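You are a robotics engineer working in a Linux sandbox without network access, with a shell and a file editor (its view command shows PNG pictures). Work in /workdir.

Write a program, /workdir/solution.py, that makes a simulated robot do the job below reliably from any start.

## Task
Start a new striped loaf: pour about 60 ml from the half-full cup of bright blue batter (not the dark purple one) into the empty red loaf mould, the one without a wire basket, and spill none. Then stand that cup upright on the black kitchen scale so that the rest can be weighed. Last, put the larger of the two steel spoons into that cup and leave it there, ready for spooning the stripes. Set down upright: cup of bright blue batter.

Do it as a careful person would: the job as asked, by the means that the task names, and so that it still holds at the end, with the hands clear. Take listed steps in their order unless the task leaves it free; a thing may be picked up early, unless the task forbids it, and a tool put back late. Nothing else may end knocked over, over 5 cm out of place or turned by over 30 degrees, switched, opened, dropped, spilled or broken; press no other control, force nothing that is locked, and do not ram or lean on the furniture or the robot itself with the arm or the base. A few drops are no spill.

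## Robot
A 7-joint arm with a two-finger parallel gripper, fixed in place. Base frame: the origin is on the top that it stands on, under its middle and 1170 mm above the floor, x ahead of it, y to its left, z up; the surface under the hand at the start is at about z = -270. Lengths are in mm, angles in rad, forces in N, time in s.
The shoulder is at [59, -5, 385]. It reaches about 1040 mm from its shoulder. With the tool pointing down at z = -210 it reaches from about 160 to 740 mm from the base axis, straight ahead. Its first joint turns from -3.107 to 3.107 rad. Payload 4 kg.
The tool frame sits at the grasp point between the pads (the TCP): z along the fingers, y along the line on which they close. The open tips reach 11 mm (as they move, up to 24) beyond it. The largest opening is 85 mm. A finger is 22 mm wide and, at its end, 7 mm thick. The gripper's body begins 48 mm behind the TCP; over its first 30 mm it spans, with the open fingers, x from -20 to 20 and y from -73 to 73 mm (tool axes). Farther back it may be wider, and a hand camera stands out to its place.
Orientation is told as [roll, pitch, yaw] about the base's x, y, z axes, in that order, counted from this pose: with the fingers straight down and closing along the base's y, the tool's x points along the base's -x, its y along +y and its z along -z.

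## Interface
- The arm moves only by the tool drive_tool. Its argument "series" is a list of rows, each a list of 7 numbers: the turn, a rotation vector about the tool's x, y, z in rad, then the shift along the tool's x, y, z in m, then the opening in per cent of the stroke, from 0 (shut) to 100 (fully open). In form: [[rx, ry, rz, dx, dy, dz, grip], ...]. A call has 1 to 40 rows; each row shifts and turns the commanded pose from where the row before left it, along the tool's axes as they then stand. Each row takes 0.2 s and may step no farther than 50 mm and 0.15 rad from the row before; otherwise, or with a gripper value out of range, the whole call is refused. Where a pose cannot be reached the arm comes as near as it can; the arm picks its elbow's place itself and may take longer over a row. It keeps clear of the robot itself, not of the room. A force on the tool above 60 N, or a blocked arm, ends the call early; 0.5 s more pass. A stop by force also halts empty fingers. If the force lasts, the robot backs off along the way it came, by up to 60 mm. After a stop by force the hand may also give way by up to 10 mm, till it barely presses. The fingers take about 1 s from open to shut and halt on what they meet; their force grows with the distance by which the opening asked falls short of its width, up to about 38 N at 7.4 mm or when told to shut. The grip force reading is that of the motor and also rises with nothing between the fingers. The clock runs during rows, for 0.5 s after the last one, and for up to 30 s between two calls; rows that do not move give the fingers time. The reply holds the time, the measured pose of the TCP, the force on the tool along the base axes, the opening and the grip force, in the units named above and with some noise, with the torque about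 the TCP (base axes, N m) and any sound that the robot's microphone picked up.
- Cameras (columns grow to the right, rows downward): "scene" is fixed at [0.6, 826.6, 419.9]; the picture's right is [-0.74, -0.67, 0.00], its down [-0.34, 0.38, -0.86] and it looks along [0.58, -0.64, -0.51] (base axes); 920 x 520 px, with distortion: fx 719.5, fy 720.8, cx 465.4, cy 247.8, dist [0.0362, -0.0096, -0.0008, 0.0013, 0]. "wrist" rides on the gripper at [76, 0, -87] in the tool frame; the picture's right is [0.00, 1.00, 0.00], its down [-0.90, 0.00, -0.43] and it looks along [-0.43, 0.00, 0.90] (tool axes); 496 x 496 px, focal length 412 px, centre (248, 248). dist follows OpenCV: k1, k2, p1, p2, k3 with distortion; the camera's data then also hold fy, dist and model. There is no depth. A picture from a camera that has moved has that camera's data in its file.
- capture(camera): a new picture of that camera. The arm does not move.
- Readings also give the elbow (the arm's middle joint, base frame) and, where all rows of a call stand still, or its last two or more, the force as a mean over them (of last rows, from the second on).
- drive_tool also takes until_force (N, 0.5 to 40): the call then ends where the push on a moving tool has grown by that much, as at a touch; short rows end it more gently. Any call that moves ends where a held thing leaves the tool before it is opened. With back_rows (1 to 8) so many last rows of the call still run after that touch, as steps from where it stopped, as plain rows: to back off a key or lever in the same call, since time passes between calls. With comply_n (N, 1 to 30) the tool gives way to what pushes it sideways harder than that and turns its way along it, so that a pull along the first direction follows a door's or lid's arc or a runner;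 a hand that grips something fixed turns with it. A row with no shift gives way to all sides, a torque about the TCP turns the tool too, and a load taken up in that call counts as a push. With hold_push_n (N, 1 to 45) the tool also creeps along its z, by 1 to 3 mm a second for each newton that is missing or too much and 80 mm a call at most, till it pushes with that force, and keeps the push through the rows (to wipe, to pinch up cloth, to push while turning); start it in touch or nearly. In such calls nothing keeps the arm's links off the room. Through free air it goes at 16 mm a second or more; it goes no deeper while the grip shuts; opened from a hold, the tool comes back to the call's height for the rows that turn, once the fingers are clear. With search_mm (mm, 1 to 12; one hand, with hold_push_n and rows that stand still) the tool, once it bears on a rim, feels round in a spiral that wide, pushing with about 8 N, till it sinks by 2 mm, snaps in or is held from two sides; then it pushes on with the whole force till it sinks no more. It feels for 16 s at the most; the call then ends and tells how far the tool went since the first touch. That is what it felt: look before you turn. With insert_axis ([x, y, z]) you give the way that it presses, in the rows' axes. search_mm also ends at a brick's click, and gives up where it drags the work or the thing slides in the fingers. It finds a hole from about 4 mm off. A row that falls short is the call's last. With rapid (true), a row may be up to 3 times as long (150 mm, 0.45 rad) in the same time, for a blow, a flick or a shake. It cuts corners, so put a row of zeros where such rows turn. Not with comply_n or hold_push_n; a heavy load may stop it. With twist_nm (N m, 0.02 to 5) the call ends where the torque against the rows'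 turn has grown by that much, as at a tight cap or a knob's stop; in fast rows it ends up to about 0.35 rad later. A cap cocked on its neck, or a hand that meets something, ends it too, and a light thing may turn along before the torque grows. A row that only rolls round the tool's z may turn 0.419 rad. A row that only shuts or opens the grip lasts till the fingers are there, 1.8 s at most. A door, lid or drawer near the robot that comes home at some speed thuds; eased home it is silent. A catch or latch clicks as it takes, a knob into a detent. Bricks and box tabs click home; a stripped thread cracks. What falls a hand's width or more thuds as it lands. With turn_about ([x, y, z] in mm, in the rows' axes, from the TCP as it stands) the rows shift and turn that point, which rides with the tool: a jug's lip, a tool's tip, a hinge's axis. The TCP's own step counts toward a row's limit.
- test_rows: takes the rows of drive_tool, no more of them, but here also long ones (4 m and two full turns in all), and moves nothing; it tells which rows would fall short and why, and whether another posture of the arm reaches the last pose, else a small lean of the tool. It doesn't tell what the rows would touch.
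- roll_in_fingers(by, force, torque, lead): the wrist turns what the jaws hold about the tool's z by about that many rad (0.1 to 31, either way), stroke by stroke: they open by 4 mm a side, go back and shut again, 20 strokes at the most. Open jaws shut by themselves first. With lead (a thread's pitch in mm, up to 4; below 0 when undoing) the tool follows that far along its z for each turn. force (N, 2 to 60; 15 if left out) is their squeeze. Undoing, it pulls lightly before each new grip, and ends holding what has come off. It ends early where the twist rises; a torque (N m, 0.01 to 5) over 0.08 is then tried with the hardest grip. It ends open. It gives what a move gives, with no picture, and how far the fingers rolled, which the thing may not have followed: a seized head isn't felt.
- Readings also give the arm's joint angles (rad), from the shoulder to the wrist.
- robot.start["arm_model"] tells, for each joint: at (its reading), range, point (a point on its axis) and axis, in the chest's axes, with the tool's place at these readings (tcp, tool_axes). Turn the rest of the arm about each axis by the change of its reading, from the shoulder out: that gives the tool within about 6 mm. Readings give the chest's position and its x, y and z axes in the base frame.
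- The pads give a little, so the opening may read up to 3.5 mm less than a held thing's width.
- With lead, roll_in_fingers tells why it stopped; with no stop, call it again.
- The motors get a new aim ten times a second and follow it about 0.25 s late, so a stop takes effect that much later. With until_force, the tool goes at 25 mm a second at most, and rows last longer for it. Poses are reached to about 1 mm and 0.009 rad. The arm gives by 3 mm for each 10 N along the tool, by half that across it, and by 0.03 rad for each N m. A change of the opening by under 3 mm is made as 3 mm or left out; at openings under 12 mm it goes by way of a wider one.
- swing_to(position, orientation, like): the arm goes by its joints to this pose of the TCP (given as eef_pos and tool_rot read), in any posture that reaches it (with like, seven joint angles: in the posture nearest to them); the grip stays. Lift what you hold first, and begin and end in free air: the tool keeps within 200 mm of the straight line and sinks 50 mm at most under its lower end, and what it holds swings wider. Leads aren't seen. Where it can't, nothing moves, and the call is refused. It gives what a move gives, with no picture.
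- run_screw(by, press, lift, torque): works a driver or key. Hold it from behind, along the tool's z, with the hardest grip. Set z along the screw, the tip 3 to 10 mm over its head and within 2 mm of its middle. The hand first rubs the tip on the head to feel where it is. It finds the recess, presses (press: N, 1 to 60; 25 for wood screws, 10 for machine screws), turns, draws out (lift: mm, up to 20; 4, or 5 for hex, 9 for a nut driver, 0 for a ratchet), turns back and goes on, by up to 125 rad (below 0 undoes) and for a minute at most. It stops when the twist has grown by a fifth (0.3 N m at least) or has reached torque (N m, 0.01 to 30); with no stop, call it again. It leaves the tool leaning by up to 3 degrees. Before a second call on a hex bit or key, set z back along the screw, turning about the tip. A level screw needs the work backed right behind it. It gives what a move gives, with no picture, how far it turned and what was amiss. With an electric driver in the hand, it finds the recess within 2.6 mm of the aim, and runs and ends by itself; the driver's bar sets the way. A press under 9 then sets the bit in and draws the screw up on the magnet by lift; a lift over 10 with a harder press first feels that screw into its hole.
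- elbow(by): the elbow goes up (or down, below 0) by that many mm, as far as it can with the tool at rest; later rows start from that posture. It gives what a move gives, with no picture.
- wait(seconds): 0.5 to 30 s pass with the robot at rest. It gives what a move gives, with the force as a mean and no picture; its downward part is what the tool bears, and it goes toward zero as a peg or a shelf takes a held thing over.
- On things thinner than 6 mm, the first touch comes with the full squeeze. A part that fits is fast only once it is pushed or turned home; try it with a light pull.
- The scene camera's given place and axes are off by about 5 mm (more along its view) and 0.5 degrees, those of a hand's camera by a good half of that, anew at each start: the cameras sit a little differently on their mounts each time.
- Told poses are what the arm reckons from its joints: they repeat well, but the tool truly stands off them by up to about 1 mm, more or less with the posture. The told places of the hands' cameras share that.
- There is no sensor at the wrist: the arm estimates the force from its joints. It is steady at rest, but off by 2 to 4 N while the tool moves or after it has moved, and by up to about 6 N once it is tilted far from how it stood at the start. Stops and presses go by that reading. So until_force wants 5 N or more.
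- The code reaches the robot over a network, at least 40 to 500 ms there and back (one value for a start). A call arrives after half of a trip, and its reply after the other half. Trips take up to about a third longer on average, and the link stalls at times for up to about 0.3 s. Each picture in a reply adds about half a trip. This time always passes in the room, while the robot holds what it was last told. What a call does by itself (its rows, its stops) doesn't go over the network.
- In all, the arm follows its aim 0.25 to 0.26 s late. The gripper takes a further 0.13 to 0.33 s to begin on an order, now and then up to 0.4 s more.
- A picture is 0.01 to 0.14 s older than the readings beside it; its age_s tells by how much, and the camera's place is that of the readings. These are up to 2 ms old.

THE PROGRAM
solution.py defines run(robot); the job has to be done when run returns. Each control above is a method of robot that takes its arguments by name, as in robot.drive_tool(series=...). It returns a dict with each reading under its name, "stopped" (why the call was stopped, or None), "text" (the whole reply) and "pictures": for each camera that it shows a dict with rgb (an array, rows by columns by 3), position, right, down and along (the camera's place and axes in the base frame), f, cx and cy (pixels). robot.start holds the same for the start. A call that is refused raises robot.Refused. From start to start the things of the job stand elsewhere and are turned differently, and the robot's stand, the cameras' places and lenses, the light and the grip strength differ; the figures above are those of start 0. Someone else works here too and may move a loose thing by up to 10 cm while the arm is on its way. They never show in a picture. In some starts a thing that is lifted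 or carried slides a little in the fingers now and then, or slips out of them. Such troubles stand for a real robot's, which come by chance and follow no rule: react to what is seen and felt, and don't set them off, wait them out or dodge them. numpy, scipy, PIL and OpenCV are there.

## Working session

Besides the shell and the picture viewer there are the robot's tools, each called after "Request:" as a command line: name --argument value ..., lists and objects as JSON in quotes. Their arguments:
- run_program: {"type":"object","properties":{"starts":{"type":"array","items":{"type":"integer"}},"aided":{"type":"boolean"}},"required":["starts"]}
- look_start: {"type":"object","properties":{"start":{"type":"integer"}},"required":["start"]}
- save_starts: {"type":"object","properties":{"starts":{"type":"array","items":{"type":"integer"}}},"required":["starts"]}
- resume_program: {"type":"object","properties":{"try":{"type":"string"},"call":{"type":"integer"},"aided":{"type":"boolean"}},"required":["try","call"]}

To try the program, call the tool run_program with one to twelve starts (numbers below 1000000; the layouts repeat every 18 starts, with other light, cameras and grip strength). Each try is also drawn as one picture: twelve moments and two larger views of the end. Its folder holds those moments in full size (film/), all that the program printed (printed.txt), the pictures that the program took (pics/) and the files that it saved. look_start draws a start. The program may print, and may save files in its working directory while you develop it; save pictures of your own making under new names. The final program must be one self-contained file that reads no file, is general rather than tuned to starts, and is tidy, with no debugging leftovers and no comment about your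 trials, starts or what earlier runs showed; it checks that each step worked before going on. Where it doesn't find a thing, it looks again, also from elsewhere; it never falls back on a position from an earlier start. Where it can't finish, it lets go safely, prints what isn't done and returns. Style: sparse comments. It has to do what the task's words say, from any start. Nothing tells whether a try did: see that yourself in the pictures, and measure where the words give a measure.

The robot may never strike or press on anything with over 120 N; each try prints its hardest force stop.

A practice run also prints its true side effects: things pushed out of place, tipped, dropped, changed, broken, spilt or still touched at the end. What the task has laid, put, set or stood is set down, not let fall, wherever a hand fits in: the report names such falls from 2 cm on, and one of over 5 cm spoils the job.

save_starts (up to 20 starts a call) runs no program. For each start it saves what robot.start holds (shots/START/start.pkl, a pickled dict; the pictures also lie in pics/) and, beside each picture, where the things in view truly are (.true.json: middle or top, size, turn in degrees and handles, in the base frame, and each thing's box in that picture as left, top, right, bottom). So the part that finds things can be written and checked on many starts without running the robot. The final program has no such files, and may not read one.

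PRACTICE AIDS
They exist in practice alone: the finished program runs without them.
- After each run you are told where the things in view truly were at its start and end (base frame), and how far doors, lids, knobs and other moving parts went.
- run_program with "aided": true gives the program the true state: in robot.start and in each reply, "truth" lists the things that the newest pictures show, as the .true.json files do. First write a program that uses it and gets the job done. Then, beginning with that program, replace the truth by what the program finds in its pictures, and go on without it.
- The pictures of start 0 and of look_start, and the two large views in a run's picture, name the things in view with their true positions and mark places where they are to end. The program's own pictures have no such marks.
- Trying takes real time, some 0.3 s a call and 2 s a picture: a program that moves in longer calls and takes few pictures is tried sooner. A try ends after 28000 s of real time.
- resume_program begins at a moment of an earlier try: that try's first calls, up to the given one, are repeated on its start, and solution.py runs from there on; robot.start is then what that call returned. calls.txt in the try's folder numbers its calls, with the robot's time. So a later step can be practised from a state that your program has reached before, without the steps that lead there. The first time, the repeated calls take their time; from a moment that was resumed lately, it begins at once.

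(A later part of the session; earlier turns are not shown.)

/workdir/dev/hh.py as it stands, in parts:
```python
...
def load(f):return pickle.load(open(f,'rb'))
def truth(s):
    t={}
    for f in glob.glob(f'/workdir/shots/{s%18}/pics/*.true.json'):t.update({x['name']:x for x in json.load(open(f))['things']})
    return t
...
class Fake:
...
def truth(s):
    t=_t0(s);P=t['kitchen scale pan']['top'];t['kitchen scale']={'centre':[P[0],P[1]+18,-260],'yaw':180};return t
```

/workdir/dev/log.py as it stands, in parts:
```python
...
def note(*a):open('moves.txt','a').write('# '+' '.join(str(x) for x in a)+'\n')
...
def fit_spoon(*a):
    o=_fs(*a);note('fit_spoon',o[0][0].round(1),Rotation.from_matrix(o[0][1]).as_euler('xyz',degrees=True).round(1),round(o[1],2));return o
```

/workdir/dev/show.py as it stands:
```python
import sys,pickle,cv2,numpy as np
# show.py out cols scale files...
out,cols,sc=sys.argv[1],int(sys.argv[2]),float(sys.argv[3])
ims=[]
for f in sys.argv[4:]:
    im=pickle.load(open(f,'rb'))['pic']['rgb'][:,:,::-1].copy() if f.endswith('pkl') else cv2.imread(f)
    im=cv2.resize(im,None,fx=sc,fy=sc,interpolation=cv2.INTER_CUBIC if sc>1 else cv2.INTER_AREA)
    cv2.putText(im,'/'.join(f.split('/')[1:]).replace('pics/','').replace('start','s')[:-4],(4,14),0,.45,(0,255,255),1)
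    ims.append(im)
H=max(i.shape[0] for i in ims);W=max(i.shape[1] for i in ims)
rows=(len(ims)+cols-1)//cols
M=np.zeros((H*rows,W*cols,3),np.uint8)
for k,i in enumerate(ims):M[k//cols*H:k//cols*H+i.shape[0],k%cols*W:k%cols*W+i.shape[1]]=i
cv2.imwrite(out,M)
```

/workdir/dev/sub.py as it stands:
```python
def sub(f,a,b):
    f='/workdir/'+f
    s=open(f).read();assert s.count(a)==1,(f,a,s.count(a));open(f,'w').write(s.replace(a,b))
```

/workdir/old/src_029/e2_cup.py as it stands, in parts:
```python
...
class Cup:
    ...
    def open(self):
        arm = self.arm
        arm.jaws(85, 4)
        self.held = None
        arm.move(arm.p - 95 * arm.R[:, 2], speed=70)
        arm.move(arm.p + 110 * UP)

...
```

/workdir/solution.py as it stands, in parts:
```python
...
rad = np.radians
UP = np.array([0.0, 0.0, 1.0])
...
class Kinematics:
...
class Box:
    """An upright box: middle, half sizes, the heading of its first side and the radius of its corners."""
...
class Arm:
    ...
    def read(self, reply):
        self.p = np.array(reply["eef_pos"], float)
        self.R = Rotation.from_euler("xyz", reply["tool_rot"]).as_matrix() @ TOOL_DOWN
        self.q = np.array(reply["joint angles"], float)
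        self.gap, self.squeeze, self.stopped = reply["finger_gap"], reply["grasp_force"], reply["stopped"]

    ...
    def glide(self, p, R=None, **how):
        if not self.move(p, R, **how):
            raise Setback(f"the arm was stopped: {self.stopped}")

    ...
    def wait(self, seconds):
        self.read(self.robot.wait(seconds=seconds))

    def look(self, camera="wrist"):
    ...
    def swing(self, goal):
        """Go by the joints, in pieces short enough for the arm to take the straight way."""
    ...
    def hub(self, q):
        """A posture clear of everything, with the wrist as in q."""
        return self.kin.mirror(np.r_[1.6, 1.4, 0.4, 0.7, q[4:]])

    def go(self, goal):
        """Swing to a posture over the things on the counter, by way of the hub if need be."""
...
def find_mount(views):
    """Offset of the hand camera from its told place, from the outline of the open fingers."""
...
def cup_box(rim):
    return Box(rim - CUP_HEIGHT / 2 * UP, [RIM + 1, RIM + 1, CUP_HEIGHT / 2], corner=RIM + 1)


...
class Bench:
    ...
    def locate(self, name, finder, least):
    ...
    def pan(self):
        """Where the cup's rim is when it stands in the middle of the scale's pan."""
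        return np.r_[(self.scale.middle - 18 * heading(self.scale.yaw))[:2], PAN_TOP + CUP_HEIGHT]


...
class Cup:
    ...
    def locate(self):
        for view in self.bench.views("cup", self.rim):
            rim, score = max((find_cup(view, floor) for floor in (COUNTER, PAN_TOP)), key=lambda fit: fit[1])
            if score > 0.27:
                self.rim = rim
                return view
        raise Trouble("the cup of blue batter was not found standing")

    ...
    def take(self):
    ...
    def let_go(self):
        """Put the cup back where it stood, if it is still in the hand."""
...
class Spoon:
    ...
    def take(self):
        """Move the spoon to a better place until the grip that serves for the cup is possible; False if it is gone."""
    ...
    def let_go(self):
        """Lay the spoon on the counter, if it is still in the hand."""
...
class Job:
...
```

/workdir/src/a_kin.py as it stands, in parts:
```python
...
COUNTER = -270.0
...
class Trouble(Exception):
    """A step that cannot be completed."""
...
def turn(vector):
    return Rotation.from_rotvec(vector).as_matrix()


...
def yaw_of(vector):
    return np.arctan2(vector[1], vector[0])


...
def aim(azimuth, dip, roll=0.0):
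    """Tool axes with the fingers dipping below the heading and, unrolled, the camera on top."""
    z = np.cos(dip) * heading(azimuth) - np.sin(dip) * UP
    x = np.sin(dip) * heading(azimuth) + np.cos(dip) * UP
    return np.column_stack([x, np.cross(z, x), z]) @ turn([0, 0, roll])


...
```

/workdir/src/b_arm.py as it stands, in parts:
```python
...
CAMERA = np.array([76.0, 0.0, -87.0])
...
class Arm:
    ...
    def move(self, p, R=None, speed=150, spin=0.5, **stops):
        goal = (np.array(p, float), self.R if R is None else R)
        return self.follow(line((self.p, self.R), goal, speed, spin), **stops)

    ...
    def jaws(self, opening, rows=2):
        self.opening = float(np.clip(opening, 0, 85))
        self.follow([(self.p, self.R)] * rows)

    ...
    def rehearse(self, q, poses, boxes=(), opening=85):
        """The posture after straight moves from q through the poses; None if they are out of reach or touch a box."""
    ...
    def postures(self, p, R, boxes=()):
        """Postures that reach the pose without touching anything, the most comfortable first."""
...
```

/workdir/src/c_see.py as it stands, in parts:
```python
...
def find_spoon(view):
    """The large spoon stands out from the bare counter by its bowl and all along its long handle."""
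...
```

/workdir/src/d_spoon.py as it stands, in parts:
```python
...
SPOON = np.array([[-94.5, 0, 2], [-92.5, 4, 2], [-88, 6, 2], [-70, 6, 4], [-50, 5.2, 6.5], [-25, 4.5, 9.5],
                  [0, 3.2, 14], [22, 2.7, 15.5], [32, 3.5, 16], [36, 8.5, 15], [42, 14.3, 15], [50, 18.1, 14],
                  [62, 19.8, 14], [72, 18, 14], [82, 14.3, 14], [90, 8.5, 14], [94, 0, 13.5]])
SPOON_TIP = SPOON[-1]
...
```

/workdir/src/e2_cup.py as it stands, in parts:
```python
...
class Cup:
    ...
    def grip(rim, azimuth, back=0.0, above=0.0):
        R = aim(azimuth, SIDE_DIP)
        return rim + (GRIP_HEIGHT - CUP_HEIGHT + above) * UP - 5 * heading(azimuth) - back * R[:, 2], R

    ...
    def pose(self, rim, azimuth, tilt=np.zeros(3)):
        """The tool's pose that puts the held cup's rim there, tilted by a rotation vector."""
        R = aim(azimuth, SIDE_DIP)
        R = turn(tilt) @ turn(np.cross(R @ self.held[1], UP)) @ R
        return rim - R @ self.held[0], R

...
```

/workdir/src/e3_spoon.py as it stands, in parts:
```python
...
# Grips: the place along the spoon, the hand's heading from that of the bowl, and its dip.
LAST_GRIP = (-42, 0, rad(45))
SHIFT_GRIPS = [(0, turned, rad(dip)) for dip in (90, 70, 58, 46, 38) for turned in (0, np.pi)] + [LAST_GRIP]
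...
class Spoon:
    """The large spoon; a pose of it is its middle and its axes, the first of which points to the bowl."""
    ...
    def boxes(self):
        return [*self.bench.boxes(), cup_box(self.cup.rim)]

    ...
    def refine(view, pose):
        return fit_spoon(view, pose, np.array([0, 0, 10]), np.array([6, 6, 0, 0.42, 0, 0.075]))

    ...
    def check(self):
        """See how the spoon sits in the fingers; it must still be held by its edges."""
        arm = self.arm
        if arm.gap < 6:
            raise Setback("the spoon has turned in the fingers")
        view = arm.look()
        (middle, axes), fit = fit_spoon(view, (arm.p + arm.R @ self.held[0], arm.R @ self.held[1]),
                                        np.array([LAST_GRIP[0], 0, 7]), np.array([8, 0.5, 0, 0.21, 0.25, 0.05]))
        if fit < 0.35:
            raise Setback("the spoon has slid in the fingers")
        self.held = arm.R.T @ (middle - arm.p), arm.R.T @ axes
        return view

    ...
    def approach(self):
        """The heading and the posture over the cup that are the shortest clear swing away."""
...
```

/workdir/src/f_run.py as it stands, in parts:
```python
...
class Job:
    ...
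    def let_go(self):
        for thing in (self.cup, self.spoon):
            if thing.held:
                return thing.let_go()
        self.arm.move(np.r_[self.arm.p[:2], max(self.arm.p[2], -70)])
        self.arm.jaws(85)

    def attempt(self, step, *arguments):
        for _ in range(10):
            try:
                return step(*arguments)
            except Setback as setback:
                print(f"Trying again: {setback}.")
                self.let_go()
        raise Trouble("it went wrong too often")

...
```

```bash
cd /workdir; R=runs/030_start; python3 dev/show.py /tmp/m.png 6 0.5 ${R}112/pics/{141,171,182,187}_wrist.png ${R}113/pics/{159,171,190,202}_wrist.png ${R}114/pics/{157,169,188,200,218,230,254,266,270,278}_wrist.png; for s in 112 114; do sed -n '80,400p' runs/030_start$s/calls.txt | awk '{printf "%s%s ", $1,substr($4,1,1)}'; echo; done
```

```text
80c 81s 82s 83c 84s 85d 86c 87d 88d 89d 90d 91d 92d 93d 94d 95d 96d 97d 98d 99d 100d 101d 102s 103s 104s 105s 106c 107s 108s 109s 110s 111s 112d 113c 114d 115d 116d 117d 118d 119d 120d 121d 122d 123d 124d 125d 126d 127d 128d 129s 130s 131s 132c 133s 134c 135s 136s 137s 138d 139c 140d 141d 142d 143d 144d 145d 146d 147d 148d 149d 150c 151d 152s 153s 154c 155d 156d 157d 158d 159d 160d 161c 
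80s 81d 82c 83d 84d 85d 86d 87d 88d 89d 90d 91d 92d 93d 94d 95d 96d 97d 98s 99c 100s 101s 102s 103d 104c 105d 106d 107d 108d 109d 110d 111d 112d 113d 114d 115d 116d 117d 118d 119d 120s 121s 122c 123s 124s 125s 126d 127c 128d 129d 130d 131d 132d 133d 134d 135d 136d 137d 138c 139d 140d 141d 142d 143s 144s 145s 146s 147s 148c 149s 150c 151s 152s 153s 154d 155c 156d 157d 158d 159d 160d 161d 162d 163d 164d 165d 166c 167d 168s 169d 170d 171d 172s 173s 174s 175c 176s 177c 178s 179s 180s 181d 182c 183d 184d 185d 186d 187d 188d 189d 190d 191d 192d 193c 194d 195s 196s 197d 198s 199s 200d 201d 202d 203d 204d 205s 206s 207s 208c 209s 210c 211s 212s 213s 214d 215c 216d 217d 218d 219d 220d 221d 222d 223d 224d 225d 226c 227d 228s 229s 230c 231d 232d 233d 234d 235d 236d 237c 
```

View /tmp/m.png

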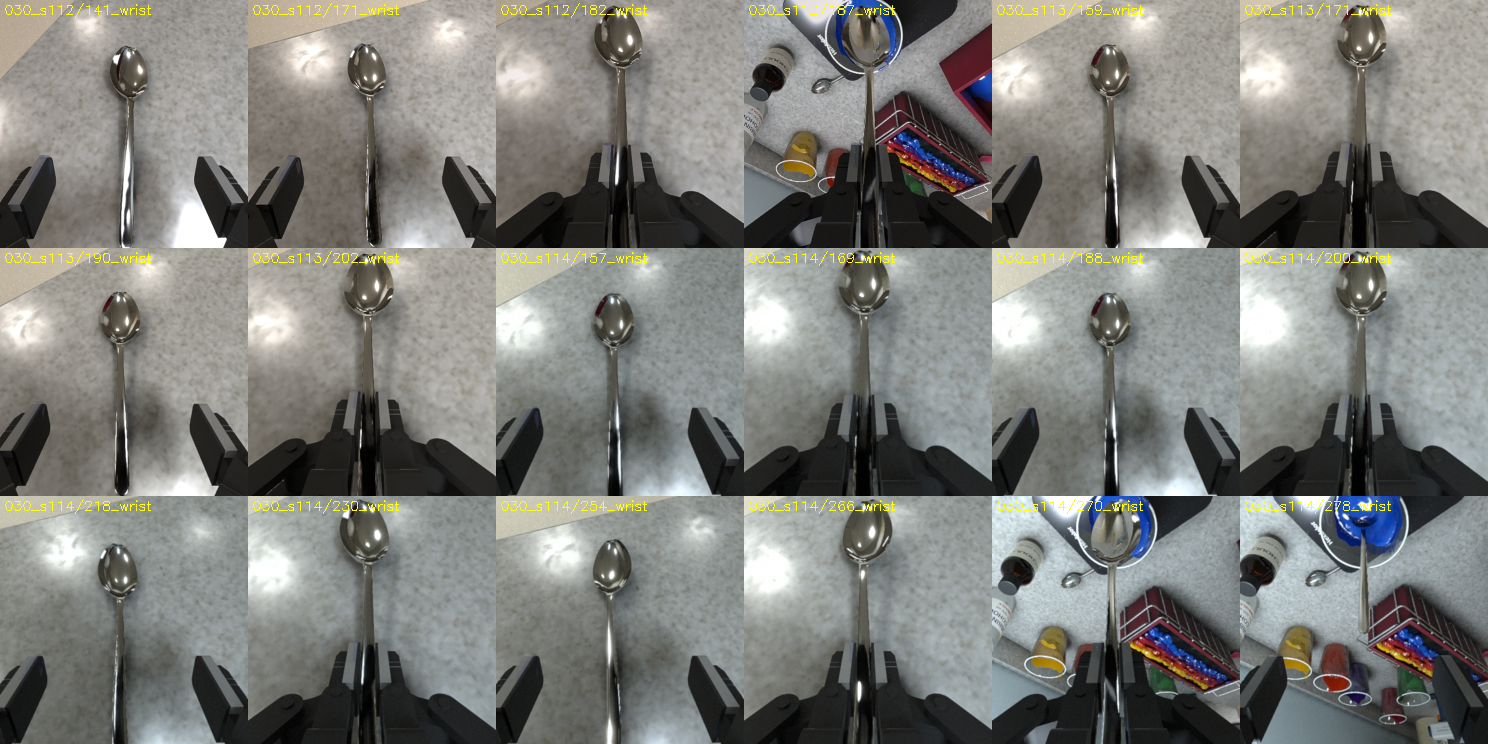

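```bash
cd /workdir; cp -r src old/src_030; cp solution.py old/solution_030.py; cat dev/hh.py | head -40; cat > dev/res2.py <<'EOF'
exec(open('/workdir/dev/hh.py').read())
import base64
E=sys.argv[1]
lay={}
for s in range(18):
    t=truth(s);lay[s]=dict(P=t['kitchen scale pan']['top'],m=t['empty loaf mould']['middle'],yaw=[v for k,v in t['empty loaf mould'].items() if 'turn' in k][0])
st=dict(kin=[Kinematics(Fake(s).start).__dict__ for s in (0,4)],lay=lay)
src=''.join(open(f).read() for f in sorted(glob.glob('/workdir/src/*.py')))+open('/workdir/dev/log.py').read()+f'''
def restore(robot,start):
    import base64
    s=_pk.loads(base64.b64decode({base64.b64encode(pickle.dumps(st))!r}))
    Kinematics.__init__=lambda self,st:self.__dict__.update(s['kin'][int(st['joint angles'][1]<0)])
    j=Job(robot);a=j.arm;b=j.bench;L=s['lay'][start%18];P=np.array(L['P'])
    b.mould,b.scale,b.others=Box([*L['m'][:2],-222.5],[154,52,47.5],rad(L['yaw'])),Box([P[0],P[1]+18,-260.5],[110,85,9.5],rad(90)),[cup_box(np.r_[P[:2]+[-245,98],-171])]
    j.cup.rim=b.pan()
    v=a.look();a.go(a.hub(a.q));a.mount=find_mount([a.look(),v]);j.cup.locate()
    return j
'''+open(f'/workdir/dev/{E}.py').read()
open('/workdir/solution.py','w').write(src)
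EOF
cat > dev/e21.py <<'EOF'
def run(robot):
    global LAST_GRIP
    j=restore(robot,START);a=j.arm;sp=j.spoon
    for u in (0,0,0,-20,-20,-42,-42):
        LAST_GRIP=(u,0,rad(45))
        try:
            if not sp.take():print('gone');break
            g=[a.gap];a.look()
            a.glide(a.p+110*UP);g.append(a.gap);a.look()
            q=a.q;a.swing(q+[0,0,0,0,0.5,0.6,0]);g.append(a.gap);a.wait(3);a.swing(q);g.append(a.gap);a.look()
            print(u,'held',g)
        except Setback as e:print(u,str(e)[:75],a.p.round(),a.gap)
        j.let_go()
START=111
EOF
python3 dev/res2.py e21; sed -n 70,84p runs/030_start111/calls.txt; grep -n "on_pan\|poured" runs/026_start56/moves.txt | head -5; sed -n 70,84p runs/026_start56/calls.txt
```

```text
import pickle,json,glob,time,sys,os
for _f in sorted(glob.glob('/workdir/src/*.py')):exec(open(_f).read())
np.set_printoptions(precision=2,suppress=True,linewidth=170)
def note(*a):pass
def load(f):return pickle.load(open(f,'rb'))
def truth(s):
    t={}
    for f in glob.glob(f'/workdir/shots/{s%18}/pics/*.true.json'):t.update({x['name']:x for x in json.load(open(f))['things']})
    return t
def dy(a,b,m=360):return round((np.degrees(a)-b+m/2)%m-m/2,1)
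class Fake:
    def __init__(s,n):s.start=load(f'/workdir/shots/{n%18}/start.pkl')
    def capture(s,camera):return {'pictures':{camera:s.pic}}
def view(f,n):
    r=Fake(n);a=Arm(r)
    if f is None:r.pic=r.start['pictures']['scene']
    else:
        d=load(f);r.pic=d['pic'];a.p,a.R,a.q,a.gap,a.mount=d['p'],d['R'],d['q'],d['gap'],d['mount']
    return a.look('scene' if r.pic['rgb'].shape[1]!=496 else 'wrist')
_t0=truth
def truth(s):
    t=_t0(s);P=t['kitchen scale pan']['top'];t['kitchen scale']={'centre':[P[0],P[1]+18,-260],'yaw':180};return t
70 159.5 s drive_tool
71 162.6 s drive_tool
72 164.7 s drive_tool
73 167.2 s swing_to
74 169.8 s swing_to
75 170.2 s capture
76 173.8 s swing_to
77 176.7 s swing_to
78 179.2 s swing_to
79 181.9 s swing_to
80 182.3 s capture
81 184.7 s swing_to
82 185.1 s capture
83 192.0 s swing_to
84 195.0 s swing_to
88:151.0 on_pan.locate [317.2 248.4  28.8] q[ 1.33  1.04  0.09  2.11 -1.87 -0.54  0.01] F[0.4 0.9 0.7] gap 85.1 0.0  
89:# 22_on_pan.locate_w
93:154.6 attempt.poured [409.5 589.7  48.2] q[ 1.47  1.22  0.25  1.4  -1.88 -0.54  0.02] F[ 1.3  1.4 -0.5] gap 85.1 0.0  
94:157.3 attempt.poured [333.8 885.6 209.2] q[ 1.59  1.4   0.39  0.69 -1.87 -0.55  0.02] F[ 2.8 -0.5  0.5] gap 85.1 0.0  
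95:161.2 attempt.poured [581.2 362.3 -13.6] q[ 0.9   1.22  0.09  1.51 -1.73 -0.44  0.78] F[ 2.6  0.4 -0.5] gap 85.1 0.2  
70 145.8 s drive_tool
71 147.7 s drive_tool
72 151.0 s swing_to
73 151.3 s capture
74 154.6 s swing_to
75 157.3 s swing_to
76 161.2 s swing_to
77 161.4 s capture
78 165.1 s swing_to
79 165.3 s capture
80 172.7 s swing_to
81 175.2 s swing_to
82 176.9 s drive_tool
83 177.2 s capture
84 180.1 s drive_toolTraceback (most recent call last):
  File "/workdir/dev/res2.py", line 6, in <module>
    t=truth(s);lay[s]=dict(P=t['kitchen scale pan']['top'],m=t['empty loaf mould']['middle'],yaw=[v for k,v in t['empty loaf mould'].items() if 'turn' in k][0])
                                                             ~~~~~~~~~~~~~~~~~~~~~^^^^^^^^^^
KeyError: 'middle'
```

```bash
cd /workdir; python3 -c "
exec(open('dev/hh.py').read())
print(truth(3)['empty loaf mould'],truth(3)['spoon'])"; sed -i "s/m=t\['empty loaf mould'\]\['middle'\],yaw=\[v for k,v in t\['empty loaf mould'\].items() if 'turn' in k\]\[0\]/m=t['empty loaf mould']['centre'],yaw=t['empty loaf mould']['yaw']/" dev/res2.py; python3 dev/res2.py e21 && echo ok
```

```text
{'name': 'empty loaf mould', 'centre': [719.0, 382.0, -222.0], 'size': [308.0, 104.0, 95.0], 'yaw': -13.0, 'tilt': 0, 'foot_top_z': [-270.0, -175.0], 'box': [206, 205, 393, 406]} {'name': 'spoon', 'centre': [631.0, 547.0, -261.0], 'size': [189.0, 39.0, 18.0], 'yaw': 20.0, 'tilt': 0, 'foot_top_z': [-270.0, -252.0], 'handles': [[607.0, 538.0, -262.0]], 'box': [198, 402, 334, 451]}
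ok
```

Request:
resume_program --try "runs/030_start111" --call 80

```text
start 111: the program ran to its end; ended at 686 s after 224 calls; force stops 0; side effects: none; picture: runs/031_start111/film.png
truly, at the start (base frame, mm): cup of blue batter middle [500.0, 370.0, -220.0], turned 180.0 degrees; empty loaf mould middle [719.0, 382.0, -222.0], turned -13.0 degrees; kitchen scale pan top [420.0, 182.0, -251.0], turned 180.0 degrees; spoon middle [631.0, 547.0, -261.0], turned 20.0 degrees; empty mixing cup middle [175.0, 280.0, -220.0], turned 180.0 degrees; soap trimming middle [-31.0, 447.0, -266.0], turned -155.0 degrees
truly, at the end (base frame, mm): cup of blue batter middle [417.0, 189.0, -201.0], turned 134.0 degrees; empty loaf mould middle [719.0, 382.0, -222.0], turned -13.0 degrees; spoon middle [401.0, 480.0, -261.0], turned 54.0 degrees; kitchen scale tare button middle [365.0, 286.0, -251.0], slid to -0.0 (shut 0.0, open 2.0); swirl stick middle [275.0, 220.0, -267.0], turned -89.0 degrees; kitchen scale middle [420.0, 200.0, -260.0], turned 180.0 degrees; empty mixing cup middle [168.0, 265.0, -220.0], turned 180.0 degrees; sponge middle [10.0, 295.0, -254.0]; teaspoon middle [485.0, 80.0, -263.0], turned -99.0 degrees; lid middle [390.0, 20.0, -161.0], turned 170.0 degrees; soap trimming middle [-31.0, 447.0, -266.0], turned -155.0 degrees; bottle of patchouli oil middle [390.0, 20.0, -213.0], turned 170.0 degrees
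truly, parts that move: kitchen scale tare button slides from 0 (shut) to 2 (open) mm: -0 at the start, -0 to -0 on the way, -0 at the end; microwave door turns from 0 (shut) to 100 (open) degrees: 0 at the start, 0 to 0 on the way, 0 at the end; microwave power dial turns from 0 (shut) to 180 (open) degrees: 180 at the start, 180 to 180 on the way, 180 at the end; microwave timer dial turns from 0 (shut) to 300 (open) degrees: 0 at the start, 0 to 0 on the way, 0 at the end; alcohol spray trigger turns from 0 (shut) to 20 (open) degrees: -0 at the start, -0 to -0 on the way, -0 at the end; right bench cupboard door turns from 0 (shut) to 108 (open) degrees: 0 at the start, 0 to 0 on the way, 0 at the end; microwave turntable turns from 0 (shut) to 90 (open) degrees: 0 at the start, 0 to 0 on the way, 0 at the end
0 the fingers missed the spoon [ 588.  534. -237.] 0.0
0 the arm was stopped: stopped in row 6: the held thing left the tool; the co [ 398.  474. -127.] 0.0
0 the arm was stopped: the held thing left the tool; the commanded pose is no [ 265.  374. -207.] 0.0
-20 held [8.8, 8.8, 8.8, 8.8]
-20 held [8.8, 8.8, 8.8, 8.8]
-42 held [10.4, 10.4, 10.4, 10.4]
-42 held [10.4, 10.4, 10.4, 10.4]
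```

```bash
cd /workdir; ls runs/031_start111/*.pkl | xargs -n1 basename | tr '\n' ' '; python3 dev/show.py /tmp/m.png 6 0.5 $(ls runs/031_start111/*_run_w.pkl); grep -n "fit_spoon" runs/031_start111/moves.txt
```

```text
00___init__.__init___s.pkl 01_restore_w.pkl 02_restore_w.pkl 03_restore.locate_w.pkl 04_take.locate_w.pkl 05_take.fetch_w.pkl 06_take.locate_w.pkl 07_take.fetch_w.pkl 08_run_w.pkl 09_take.locate_w.pkl 10_take.fetch_w.pkl 11_run_w.pkl 12_run_w.pkl 13_take.locate_w.pkl 14_take.locate_w.pkl 15_take.locate_w.pkl 16_take.locate_w.pkl 17_take.locate_w.pkl 18_take.fetch_w.pkl 19_take.locate_w.pkl 20_take.fetch_w.pkl 21_run_w.pkl 22_run_w.pkl 23_run_w.pkl 24_take.locate_w.pkl 25_take.fetch_w.pkl 26_run_w.pkl 27_run_w.pkl 28_run_w.pkl 29_take.locate_w.pkl 30_take.fetch_w.pkl 31_run_w.pkl 32_run_w.pkl 33_run_w.pkl 34_take.locate_w.pkl 35_take.fetch_w.pkl 36_run_w.pkl 37_run_w.pkl 38_run_w.pkl 16:# fit_spoon [ 631.   548.1 -269.9] [ 6.  -0.  20.7] 0.44
20:# fit_spoon [ 632.   546.3 -269.9] [-3.4 -0.  20.1] 0.67
32:# fit_spoon [ 561.7  556.1 -270. ] [-5.2 -0.  19.6] 0.41
37:# fit_spoon [ 563.3  553.9 -269.6] [-16.1  -0.1  18.5] 0.6
58:# fit_spoon [ 391.6  478.7 -269.5] [-17.8  -0.2  60.5] 0.52
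64:# fit_spoon [ 392.4  476.5 -269.2] [-15.2  -0.   60.3] 0.73
101:# fit_spoon [ 271.8  383.8 -269.9] [-6.  -0.  75.8] 0.44
106:# fit_spoon [ 270.8  383.4 -269.9] [ 4.9 -0.  76.3] 0.61
126:# fit_spoon [ 393.7  476.9 -270. ] [-3.6 -0.  56.1] 0.4
132:# fit_spoon [ 395.5  475.5 -270. ] [-2.8  0.  56.5] 0.64
160:# fit_spoon [ 396.9  476.7 -269.8] [12.3 -0.  53.4] 0.45
166:# fit_spoon [ 398.1  475.  -269.4] [16.2 -0.1 54.1] 0.58
194:# fit_spoon [ 397.6  479.1 -270. ] [-4.  -0.  54.3] 0.38
200:# fit_spoon [ 398.7  478.4 -270. ] [-0.9  0.  54.7] 0.67
228:# fit_spoon [ 398.6  476.  -269.3] [-20.9  -0.2  54.1] 0.36
234:# fit_spoon [ 397.9  475.6 -269.3] [-0.3  0.  55.3] 0.64
```

View /tmp/m.png

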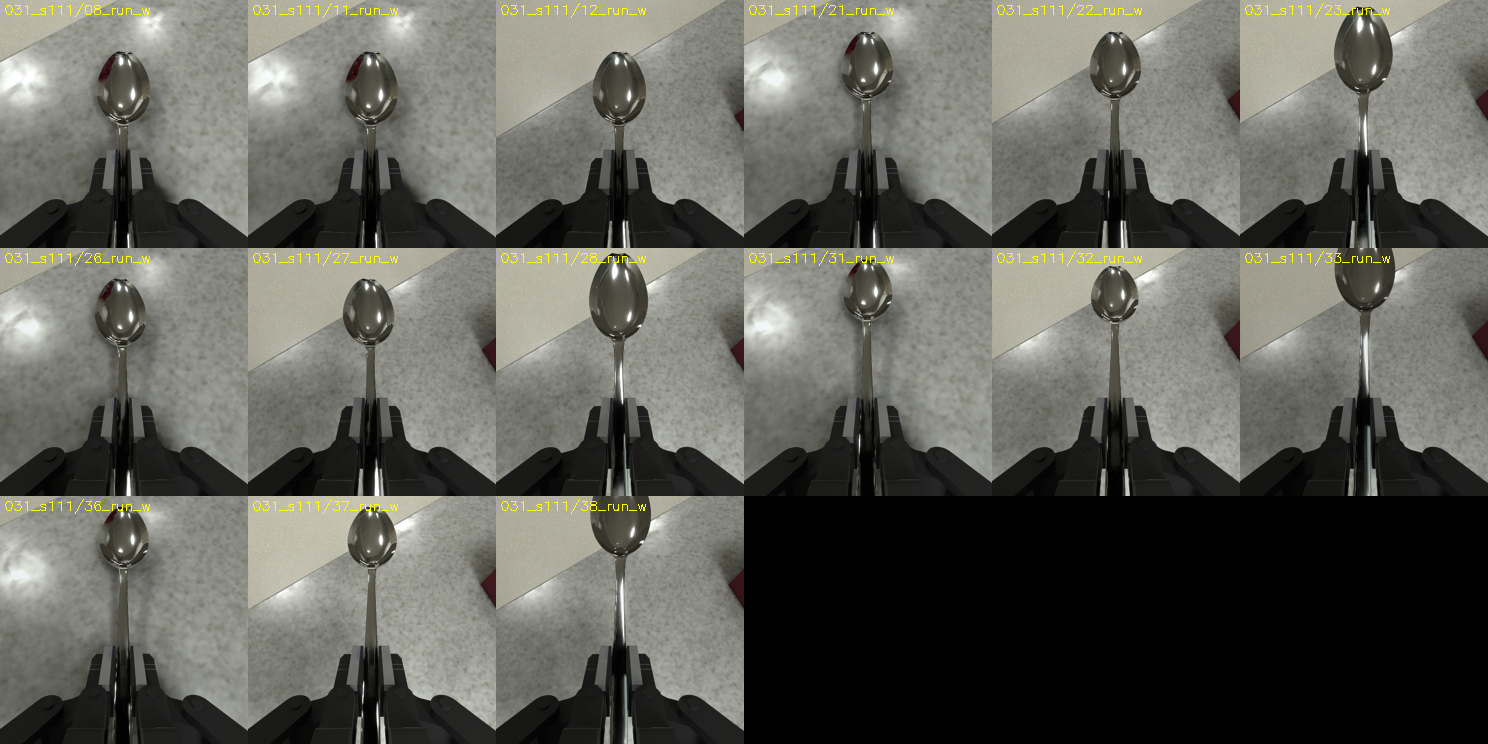

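```bash
cd /workdir; cat >> dev/hh.py <<'EOF'
def pview(f,mount=np.zeros(3),gap=85.0,n=0):
    r=Fake(n);a=Arm(r);j=json.load(open(f[:-4]+'.json'));j['rgb']=cv2.imread(f)[...,::-1].copy();r.pic=j
    if j['rgb'].shape[1]!=496:return a.look('scene')
    w=r.start['pictures']['wrist'];C=np.array([w['right'],w['down'],w['along']]).T;rel=a.R.T@C
    a.R=Rotation.from_matrix(np.array([j['right'],j['down'],j['along']]).T@rel.T).as_matrix();a.p=np.array(j['position'])-a.R@CAMERA
    a.gap,a.mount=gap,mount
    return a.look()
def pmount(d):return find_mount([pview(f) for f in sorted(glob.glob(d+'/pics/*_wrist.png'))[2:0:-1]])
EOF
cat > /tmp/t.py <<'EOF'
exec(open('/workdir/dev/hh.py').read())
D='runs/030_start111';m=pmount(D);print(m)
def over(pose,pivot):
    axes=pose[1]*[1,-1,-1];return pose[0]+(pose[1]-axes)@pivot,axes
pv=np.array([-22,0,10.])
for n in (110,130,167,198,227,257,280,312,342,372,403,430):
    v=pview(f'{D}/pics/{n}_wrist.png',m);xy,yaw,sc=find_spoon(v);p0=(np.r_[xy,COUNTER],turn(yaw*UP))
    (a,A),f=Spoon.refine(v,p0)
    p1=over((a,turn(yaw_of(A[:,0])*UP)),pv);p1=(p1[0]-[0,0,1.1],p1[1]@turn([0,-rad(3),0]))
    (b,B),g=fit_spoon(v,p1,pv,np.array([9,3,0,0,0,0.03]))
    (c,C),h=fit_spoon(v,(b,B),pv,np.array([4,1,4,0.01,0.06,0.01]))
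    print(n,round(sc,2),'up',a,round(f,2),'down',b,round(g,2),'free',round(h,2),(c+SPOON[[0,5,8,12,16]]@C.T)[:,2]+270)
EOF
python3 /tmp/t.py
```

```text
[ 0.47 -3.47 -2.66]
110 0.71 up [ 631.16  545.33 -269.95] 0.69 down [ 638.44  549.76 -251.49] 0.48 free 0.52 [20.67 10.56  1.59  3.46  1.19]
130 0.58 up [ 560.36  552.6  -269.63] 0.6 down [ 560.13  556.71 -250.79] 0.47 free 0.53 [19.87 11.21  3.77  5.2   5.27]
167 0.58 up [ 439.58  440.01 -269.55] 0.43 down [ 446.07  443.72 -251.03] 0.35 free 0.51 [27.09 14.48  3.06  5.01 -0.31]
198 0.44 up [ 365.95  434.87 -269.99] 0.56 down [ 368.13  439.44 -251.35] 0.54 free 0.58 [20.73 11.47  3.24  5.35  3.69]
227 0.57 up [ 394.82  466.79 -269.8 ] 0.44 down [ 390.    464.83 -250.67] 0.47 free 0.49 [24.53 12.05  1.49  1.28 -0.45]
257 0.53 up [ 391.52  468.23 -269.8 ] 0.45 down [ 386.63  466.22 -250.66] 0.46 free 0.47 [25.22 13.01  2.48  2.93  0.49]
280 0.58 up [ 392.63  473.58 -270.  ] 0.43 down [ 391.19  471.33 -250.96] 0.46 free 0.49 [24.5  10.63 -1.14 -1.75 -4.45]
312 0.43 up [ 400.14  484.96 -269.79] 0.45 down [ 397.12  475.84 -250.41] 0.49 free 0.49 [23.2  11.8   1.85  2.91  0.44]
342 0.57 up [ 389.9   472.74 -269.78] 0.39 down [ 390.37  468.1  -250.69] 0.44 free 0.47 [23.25 15.4   8.23 11.27  9.76]
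372 0.43 up [ 403.22  486.94 -269.96] 0.45 down [ 406.47  489.4  -251.26] 0.45 free 0.5 [22.72  8.   -4.36 -5.71 -8.25]
403 0.52 up [ 378.4   459.59 -269.62] 0.56 down [ 379.26  467.03 -251.07] 0.53 free 0.58 [23.44 13.26  4.32  5.88  4.02]
430 0.6 up [ 393.52  473.94 -269.71] 0.43 down [ 395.26  474.23 -250.87] 0.41 free 0.43 [20.13  8.8  -0.72 -0.76 -1.46]
```

```bash
cd /workdir; cat > /tmp/t.py <<'EOF'
exec(open('/workdir/dev/hh.py').read())
def over(pose,pivot):
    axes=pose[1]*[1,-1,-1];return pose[0]+(pose[1]-axes)@pivot,axes
pv=np.array([-42,0,7.5])
lying=(np.array([0,0,COUNTER]),np.eye(3));p,R=Spoon.grip(lying,(-42,0,rad(45)));held=R.T@(lying[0]-p),R.T@lying[1]
for D,ns in (('runs/030_start111',(142,179,238,291,324,353,384,442)),('runs/030_start114',(169,230,266,270))):
  m=pmount(D)
  for n in ns:
    v=pview(f'{D}/pics/{n}_wrist.png',m,10.4);p0=(v.p+v.R@held[0],v.R@held[1]);out=[]
    for pose,reach in ((p0,[8,.5,0,.21,.25,.05]),(p0,[8,.5,3,.21,.25,.05]),(over(p0,pv),[8,.5,0,.21,.25,.05]),(over(p0,pv),[8,.5,3,.21,.25,.05])):
        t=time.time();(a,A),f=fit_spoon(v,pose,pv,np.array(reach));tip=p0[1].T@(a+A@SPOON_TIP-p0[0])
        out.append(f'{f:.2f} tip {tip.round(0)} {time.time()-t:.1f}s')
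    print(n,' | '.join(out))
EOF
python3 /tmp/t.py
```

```text
142 0.73 tip [94. -2. 13.] 1.4s | 0.74 tip [93. -3. 13.] 7.2s | 0.59 tip [103.   1.  -1.] 1.1s | 0.59 tip [101.   1.   0.] 6.3s
179 0.53 tip [101.   0.  -2.] 1.1s | 0.51 tip [100.   1.  -0.] 6.4s | 0.53 tip [97.  2.  3.] 1.0s | 0.55 tip [101.   1.  -0.] 5.8s
238 0.51 tip [97. -1. -4.] 1.1s | 0.54 tip [99. -1. -5.] 5.9s | 0.55 tip [ 99.   1. -10.] 1.0s | 0.56 tip [98.  1. -9.] 5.9s
291 0.52 tip [ 95.   1. -19.] 1.1s | 0.52 tip [ 96.   1. -20.] 6.2s | 0.51 tip [97.  0.  2.] 1.1s | 0.52 tip [97.  0.  2.] 6.0s
324 0.51 tip [ 87.  -2. -19.] 1.0s | 0.52 tip [ 93.  -0. -16.] 5.7s | 0.55 tip [ 94.  -0. -29.] 1.0s | 0.55 tip [ 94.   0. -28.] 5.8s
353 0.52 tip [98. -0. -5.] 1.0s | 0.50 tip [101.   2.  -1.] 5.6s | 0.53 tip [97.  2.  3.] 1.1s | 0.53 tip [97.  2.  4.] 5.3s
384 0.55 tip [ 85.  -3. -18.] 1.0s | 0.54 tip [ 86.  -3. -19.] 5.7s | 0.55 tip [ 93.  -2. -28.] 1.1s | 0.55 tip [ 93.  -2. -28.] 6.0s
442 0.54 tip [100.  -1.  -5.] 1.1s | 0.55 tip [102.   1.  -0.] 6.0s | 0.51 tip [97.  3.  7.] 1.0s | 0.56 tip [98.  2.  4.] 6.0s
169 0.68 tip [93.  1. 17.] 1.0s | 0.66 tip [93.  1. 16.] 5.9s | 0.66 tip [98.  1. 14.] 1.0s | 0.69 tip [96.  1. 15.] 6.1s
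230 0.70 tip [94.  5. 13.] 1.0s | 0.70 tip [94.  5. 13.] 6.0s | 0.51 tip [101.  -3.  13.] 1.0s | 0.51 tip [101.  -3.  13.] 5.2s
266 0.71 tip [92. -3. 15.] 0.9s | 0.66 tip [94. -2. 13.] 5.4s | 0.55 tip [100.   6.  13.] 0.9s | 0.56 tip [101.   5.  13.] 5.5s
270 0.61 tip [91.  3.  6.] 0.9s | 0.61 tip [91.  3.  6.] 4.9s | 0.60 tip [100.  -1.  -0.] 0.9s | 0.63 tip [99. -1.  1.] 5.7s
```

```bash
cd /workdir; cat > /tmp/ed.py <<'EOF'
exec(open('dev/sub.py').read())
sub('src/e3_spoon.py','LAST_GRIP = (-42, 0, rad(45))','LAST_GRIP = (-22, 0, rad(45))')
sub('src/e3_spoon.py','np.array([LAST_GRIP[0], 0, 7])','np.array([LAST_GRIP[0], 0, 10])')
EOF
python3 /tmp/ed.py; cat > dev/e22.py <<'EOF'
def run(robot):
    j=restore(robot,START);a=j.arm;sp=j.spoon;sp.near=np.array([440,440])
    for k in range(4):
        try:
            if not sp.take():print('gone');break
            g=[a.gap];a.look()
            a.glide(a.p+110*UP);g.append(a.gap)
            az,hover=sp.approach();sp.way_back=a.q;a.swing(hover);g.append(a.gap);a.look()
            print('held',g)
        except Setback as e:print(str(e)[:75],a.p.round(),a.gap)
        j.let_go()
    j.attempt(j.put_spoon)
START=111
EOF
python3 dev/res2.py e22
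```

```text
(no output)
```

Request:
resume_program --try "runs/030_start111" --call 123

```text
start 111: the program crashed; ended at 352 s after 33 calls; force stops 0; side effects: none; picture: runs/032_start111/film.png
truly, at the start (base frame, mm): cup of blue batter middle [500.0, 370.0, -220.0], turned 180.0 degrees; empty loaf mould middle [719.0, 382.0, -222.0], turned -13.0 degrees; kitchen scale pan top [420.0, 182.0, -251.0], turned 180.0 degrees; spoon middle [631.0, 547.0, -261.0], turned 20.0 degrees; empty mixing cup middle [175.0, 280.0, -220.0], turned 180.0 degrees; soap trimming middle [-31.0, 447.0, -266.0], turned -155.0 degrees
truly, at the end (base frame, mm): cup of blue batter middle [417.0, 189.0, -201.0], turned 134.0 degrees; empty loaf mould middle [720.0, 381.0, -222.0], turned -13.0 degrees; spoon middle [363.0, 468.0, -261.0], turned 69.0 degrees; swirl stick middle [275.0, 220.0, -267.0], turned -89.0 degrees; empty mixing cup middle [175.0, 280.0, -220.0], turned 180.0 degrees; kitchen scale middle [420.0, 200.0, -260.0], turned 180.0 degrees; sponge middle [10.0, 295.0, -254.0]; soap trimming middle [-31.0, 447.0, -266.0], turned -155.0 degrees; lid middle [390.0, 20.0, -161.0], turned 170.0 degrees; teaspoon middle [485.0, 80.0, -263.0], turned -99.0 degrees; bottle of patchouli oil middle [390.0, 20.0, -213.0], turned 170.0 degrees
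truly, parts that move: kitchen scale tare button slides from 0 (shut) to 2 (open) mm: -0 at the start, -0 to -0 on the way, -0 at the end; microwave door turns from 0 (shut) to 100 (open) degrees: 0 at the start, 0 to 0 on the way, 0 at the end; right bench cupboard door turns from 0 (shut) to 108 (open) degrees: 0 at the start, 0 to 0 on the way, 0 at the end; alcohol spray trigger turns from 0 (shut) to 20 (open) degrees: -0 at the start, -0 to -0 on the way, -0 at the end
held [9.2, 9.2, 9.2]
Traceback (most recent call last):
  File "solution.py", line 1291, in run
    j.let_go()
    ~~~~~~~~^^
  File "solution.py", line 1146, in let_go
    return thing.let_go()
           ~~~~~~~~~~~~^^
  File "solution.py", line 1124, in let_go
    arm.swing(self.way_back)
    ~~~~~~~~~^^^^^^^^^^^^^^^
  File "solution.py", line 277, in swing
    raise Setback(f"the arm was stopped: {self.stopped}")
<run_path>.Setback: the arm was stopped: the held thing left the tool; the commanded pose is now the measured one
```

```bash
cd /workdir; tail -22 runs/032_start111/moves.txt | cut -c1-210; python3 dev/show.py /tmp/m.png 4 0.7 $(ls runs/032_start111/*_run_w.pkl) $(ls runs/032_start111/film/* | tail -2)
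```

```text
314.0 take.fetch [ 381.7  427.  -109.1] q[ 1.    1.52  0.07  1.96 -0.03 -1.13 -0.1 ] F[1.7, 0.6, 1.1] gap 85.3 0.0  
315.9 take.fetch [ 381.1  427.6 -199.9] q[ 1.    1.73  0.07  1.73 -0.04 -1.1  -0.11] F[0.7, 2.0, 0.2] gap 85.3 0.2  
# 05_take.fetch_w
# fit_spoon [ 399.8  448.1 -269.4] [15.9 -0.1 52. ] 0.62
319.7 fetch.jaws [ 380.8  427.8 -199.5] q[ 1.    1.73  0.07  1.74 -0.04 -1.1  -0.11] F[0.5, 1.9, -0.2] gap 34.4 0.0  
322.5 take.fetch [ 381.6  425.2 -236.2] q[ 0.99  1.81  0.07  1.63 -0.02 -1.08 -0.11] F[1.4, 1.2, 0.7] gap 34.4 0.1  
325.1 take.fetch [ 382.1  425.  -243.7] q[ 0.99  1.83  0.07  1.61 -0.02 -1.08 -0.1 ] F[1.7, 1.4, 1.2] gap 34.4 0.0  
327.6 fetch.jaws [ 381.9  424.8 -244. ] q[ 0.99  1.83  0.06  1.61 -0.04 -1.08 -0.1 ] F[1.9, 1.6, 0.6] gap 9.2 22.8  
328.9 take.fetch [ 381.9  425.  -235.8] q[ 0.99  1.81  0.06  1.63 -0.03 -1.08 -0.1 ] F[2.5, 1.2, -1.2] gap 9.2 22.8  
330.0 take.fetch [ 381.2  433.7 -237.5] q[ 1.    1.81  0.06  1.61 -0.04 -1.07 -0.09] F[0.6, 0.0, -0.9] gap 9.2 22.9  
331.1 take.fetch [ 382.7  438.1 -235.6] q[ 1.    1.81  0.07  1.61 -0.02 -1.05 -0.09] F[1.6, -0.7, -1.7] gap 9.2 22.9  
332.3 take.fetch [ 382.   444.9 -236.1] q[ 1.    1.8   0.06  1.59 -0.01 -1.03 -0.09] F[1.8, 0.2, -1.6] gap 9.2 22.7  
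333.4 take.fetch [ 383.2  451.  -236.4] q[ 1.01  1.81  0.06  1.58 -0.02 -1.03 -0.09] F[1.5, 0.5, -0.9] gap 9.2 22.8  
334.5 take.fetch [ 383.8  456.4 -236.4] q[ 1.02  1.8   0.07  1.56 -0.   -1.01 -0.1 ] F[1.4, -0.1, 0.2] gap 9.2 22.4  
# 06_run_w
337.2 run [ 383.6  456.3 -126.2] q[ 1.02  1.54  0.08  1.86  0.02 -1.04 -0.1 ] F[-0.2, 3.0, -3.0] gap 9.2 22.0  
340.5 run [ 336.   360.1 -110. ] q[ 1.16  1.37  0.43  1.99  0.75 -0.72  0.01] F[0.5, 3.6, 1.0] gap 9.2 22.7  
343.9 run [409.9 190.4  10.2] q[ 1.33  1.19  0.81  2.12  1.56 -0.39 -0.01] F[-0.1, 3.0, -1.2] gap 9.2 22.7  
# 07_run_w
345.7 let_go.let_go [409.7 190.4  25.1] q[ 1.34  1.15  0.83  2.13  1.63 -0.4  -0.06] F[0.8, 1.0, -0.1] gap 9.2 22.6  
349.3 let_go.let_go [330.4 364.6 -99.4] q[ 1.16  1.34  0.43  2.    0.81 -0.7  -0.05] F[2.1, -1.1, 0.7] gap 9.2 22.9  
352.1 let_go.let_go [ 365.   453.9 -123.9] q[ 1.02  1.49  0.12  1.88  0.18 -0.93 -0.08] F[0.3, 2.1, 0.6] gap 0.0 16.8 the held thing left the tool; the commanded pose is now the measured one ['heard: thud']
```

View /tmp/m.png

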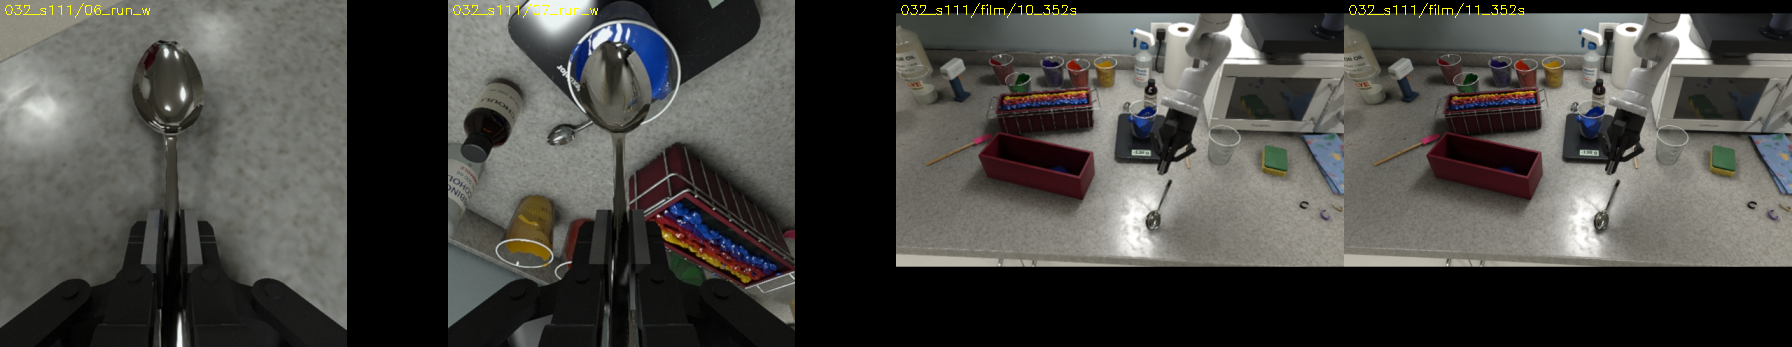

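```bash
cd /workdir; cat > /tmp/ed.py <<'EOF'
exec(open('dev/sub.py').read())
sub('src/f_run.py','''        for thing in (self.cup, self.spoon):
            if thing.held:
                return thing.let_go()
        self.arm.move(np.r_[self.arm.p[:2], max(self.arm.p[2], -70)])
        self.arm.jaws(85)
''','''        """Put down what is in the hand, if anything, and lift the hand clear."""
        if not (self.cup.held or self.spoon.held):
            self.arm.move(np.r_[self.arm.p[:2], max(self.arm.p[2], -70)])
            return self.arm.jaws(85)
        for _ in range(3):
            with suppress(Setback):
                return (self.cup if self.cup.held else self.spoon).let_go()
        raise Trouble("what is in the hand could not be put down")
''')
sub('src/f_run.py','for _ in range(10):','for _ in range(15):')
EOF
python3 /tmp/ed.py; cat > dev/flip.py <<'EOF'
def flip(j):
    global LAST_GRIP
    a,sp=j.arm,j.spoon;keep=LAST_GRIP
    sp.take();j.let_go()
    LAST_GRIP=(-5,0,rad(30));sp.take();LAST_GRIP=keep
    a.glide(a.p+130*UP)
    tip=sp.held[0]+sp.held[1]@SPOON_TIP
    for az in rad([150,135,165,120]):
        R=aim(az,rad(134));p=np.array([470,430,COUNTER+4])-R@tip
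        f=[q for q in a.postures(p+70*UP,R,sp.boxes()) if a.rehearse(q,[(p,R)],sp.boxes(),10) is not None]
        if f:break
    a.swing(f[0]);a.glide(p,R,speed=50);a.jaws(50,6);sp.held=None;a.wait(1);a.move(a.p+150*UP);a.jaws(85);sp.near=np.array([410,470])
EOF
cat dev/flip.py - > dev/e23.py <<'EOF'
def run(robot):
    j=restore(robot,START);a=j.arm;sp=j.spoon
    j.attempt(flip,j);note('flipped',_CALLS)
    for k in range(3):
        try:
            if not sp.take():print('gone');break
            g=[a.gap];a.look()
            a.glide(a.p+110*UP);g.append(a.gap)
            az,hover=sp.approach();sp.way_back=a.q;a.swing(hover);g.append(a.gap);a.look()
            print('held',g)
        except Setback as e:print(str(e)[:75],a.p.round(),a.gap)
        j.let_go()
    j.attempt(j.put_spoon)
START=115
EOF
python3 dev/res2.py e23; sed -n 70,84p runs/030_start115/calls.txt | tr '\n' ';'
```

```text
70 136.6 s drive_tool;71 138.7 s swing_to;72 140.9 s swing_to;73 141.0 s capture;74 144.6 s swing_to;75 144.7 s capture;76 147.5 s swing_to;77 147.6 s capture;78 154.1 s swing_to;79 156.5 s swing_to;80 158.2 s drive_tool;81 158.3 s capture;82 161.0 s drive_tool;83 162.8 s drive_tool;84 164.2 s drive_tool;
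```

Request:
resume_program --try "runs/030_start115" --call 75

```text
start 115: the program ran to its end; ended at 578 s after 217 calls; force stops 0; side effects: none; picture: runs/033_start115/film.png
truly, at the start (base frame, mm): cup of blue batter middle [371.0, 372.0, -220.0], turned -91.0 degrees; empty loaf mould middle [688.0, 372.0, -222.0], turned -5.0 degrees; kitchen scale pan top [370.0, 182.0, -251.0], turned 180.0 degrees; spoon middle [454.0, 527.0, -261.0], turned -118.0 degrees; kitchen scale tare button middle [315.0, 286.0, -251.0], slid to -0.0 (shut 0.0, open 2.0); empty mixing cup middle [125.0, 280.0, -220.0], turned 180.0 degrees; kitchen scale middle [370.0, 200.0, -260.0], turned 180.0 degrees; swirl stick middle [225.0, 220.0, -267.0], turned -89.0 degrees
truly, at the end (base frame, mm): cup of blue batter middle [366.0, 186.0, -201.0], turned -127.0 degrees; empty loaf mould middle [688.0, 372.0, -222.0], turned -5.0 degrees; kitchen scale pan top [370.0, 182.0, -251.0], turned 180.0 degrees; spoon middle [397.0, 168.0, -161.0], turned 149.0 degrees; lid middle [340.0, 20.0, -161.0], turned 170.0 degrees; kitchen scale middle [370.0, 200.0, -260.0], turned 180.0 degrees; kitchen scale tare button middle [315.0, 286.0, -251.0], slid to -0.0 (shut 0.0, open 2.0); bottle of patchouli oil middle [340.0, 20.0, -213.0], turned 170.0 degrees; teaspoon middle [435.0, 79.0, -263.0], turned -100.0 degrees; swirl stick middle [225.0, 220.0, -267.0], turned -89.0 degrees; empty mixing cup middle [125.0, 280.0, -220.0], turned 180.0 degrees; alcohol spray middle [378.0, -135.0, -158.0], turned 150.0 degrees; wire basket middle [702.0, 135.0, -213.0], turned -169.0 degrees; rainbow soap loaf middle [700.0, 134.0, -218.0]; loaf mould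 middle [700.0, 135.0, -217.0], turned -169.0 degrees; cup of yellow batter middle [520.0, -125.0, -220.0], turned -175.0 degrees
truly, parts that move: kitchen scale tare button slides from 0 (shut) to 2 (open) mm: -0 at the start, -0 to -0 on the way, -0 at the end; microwave door turns from 0 (shut) to 100 (open) degrees: 0 at the start, 0 to 0 on the way, 0 at the end; alcohol spray trigger turns from 0 (shut) to 20 (open) degrees: -0 at the start, -0 to -0 on the way, -0 at the end
the spoon is no longer where it lay [ 466.  410. -200.] 85.1
held [9.2, 9.2, 9.2]
held [9.2, 9.2, 8.2]
```

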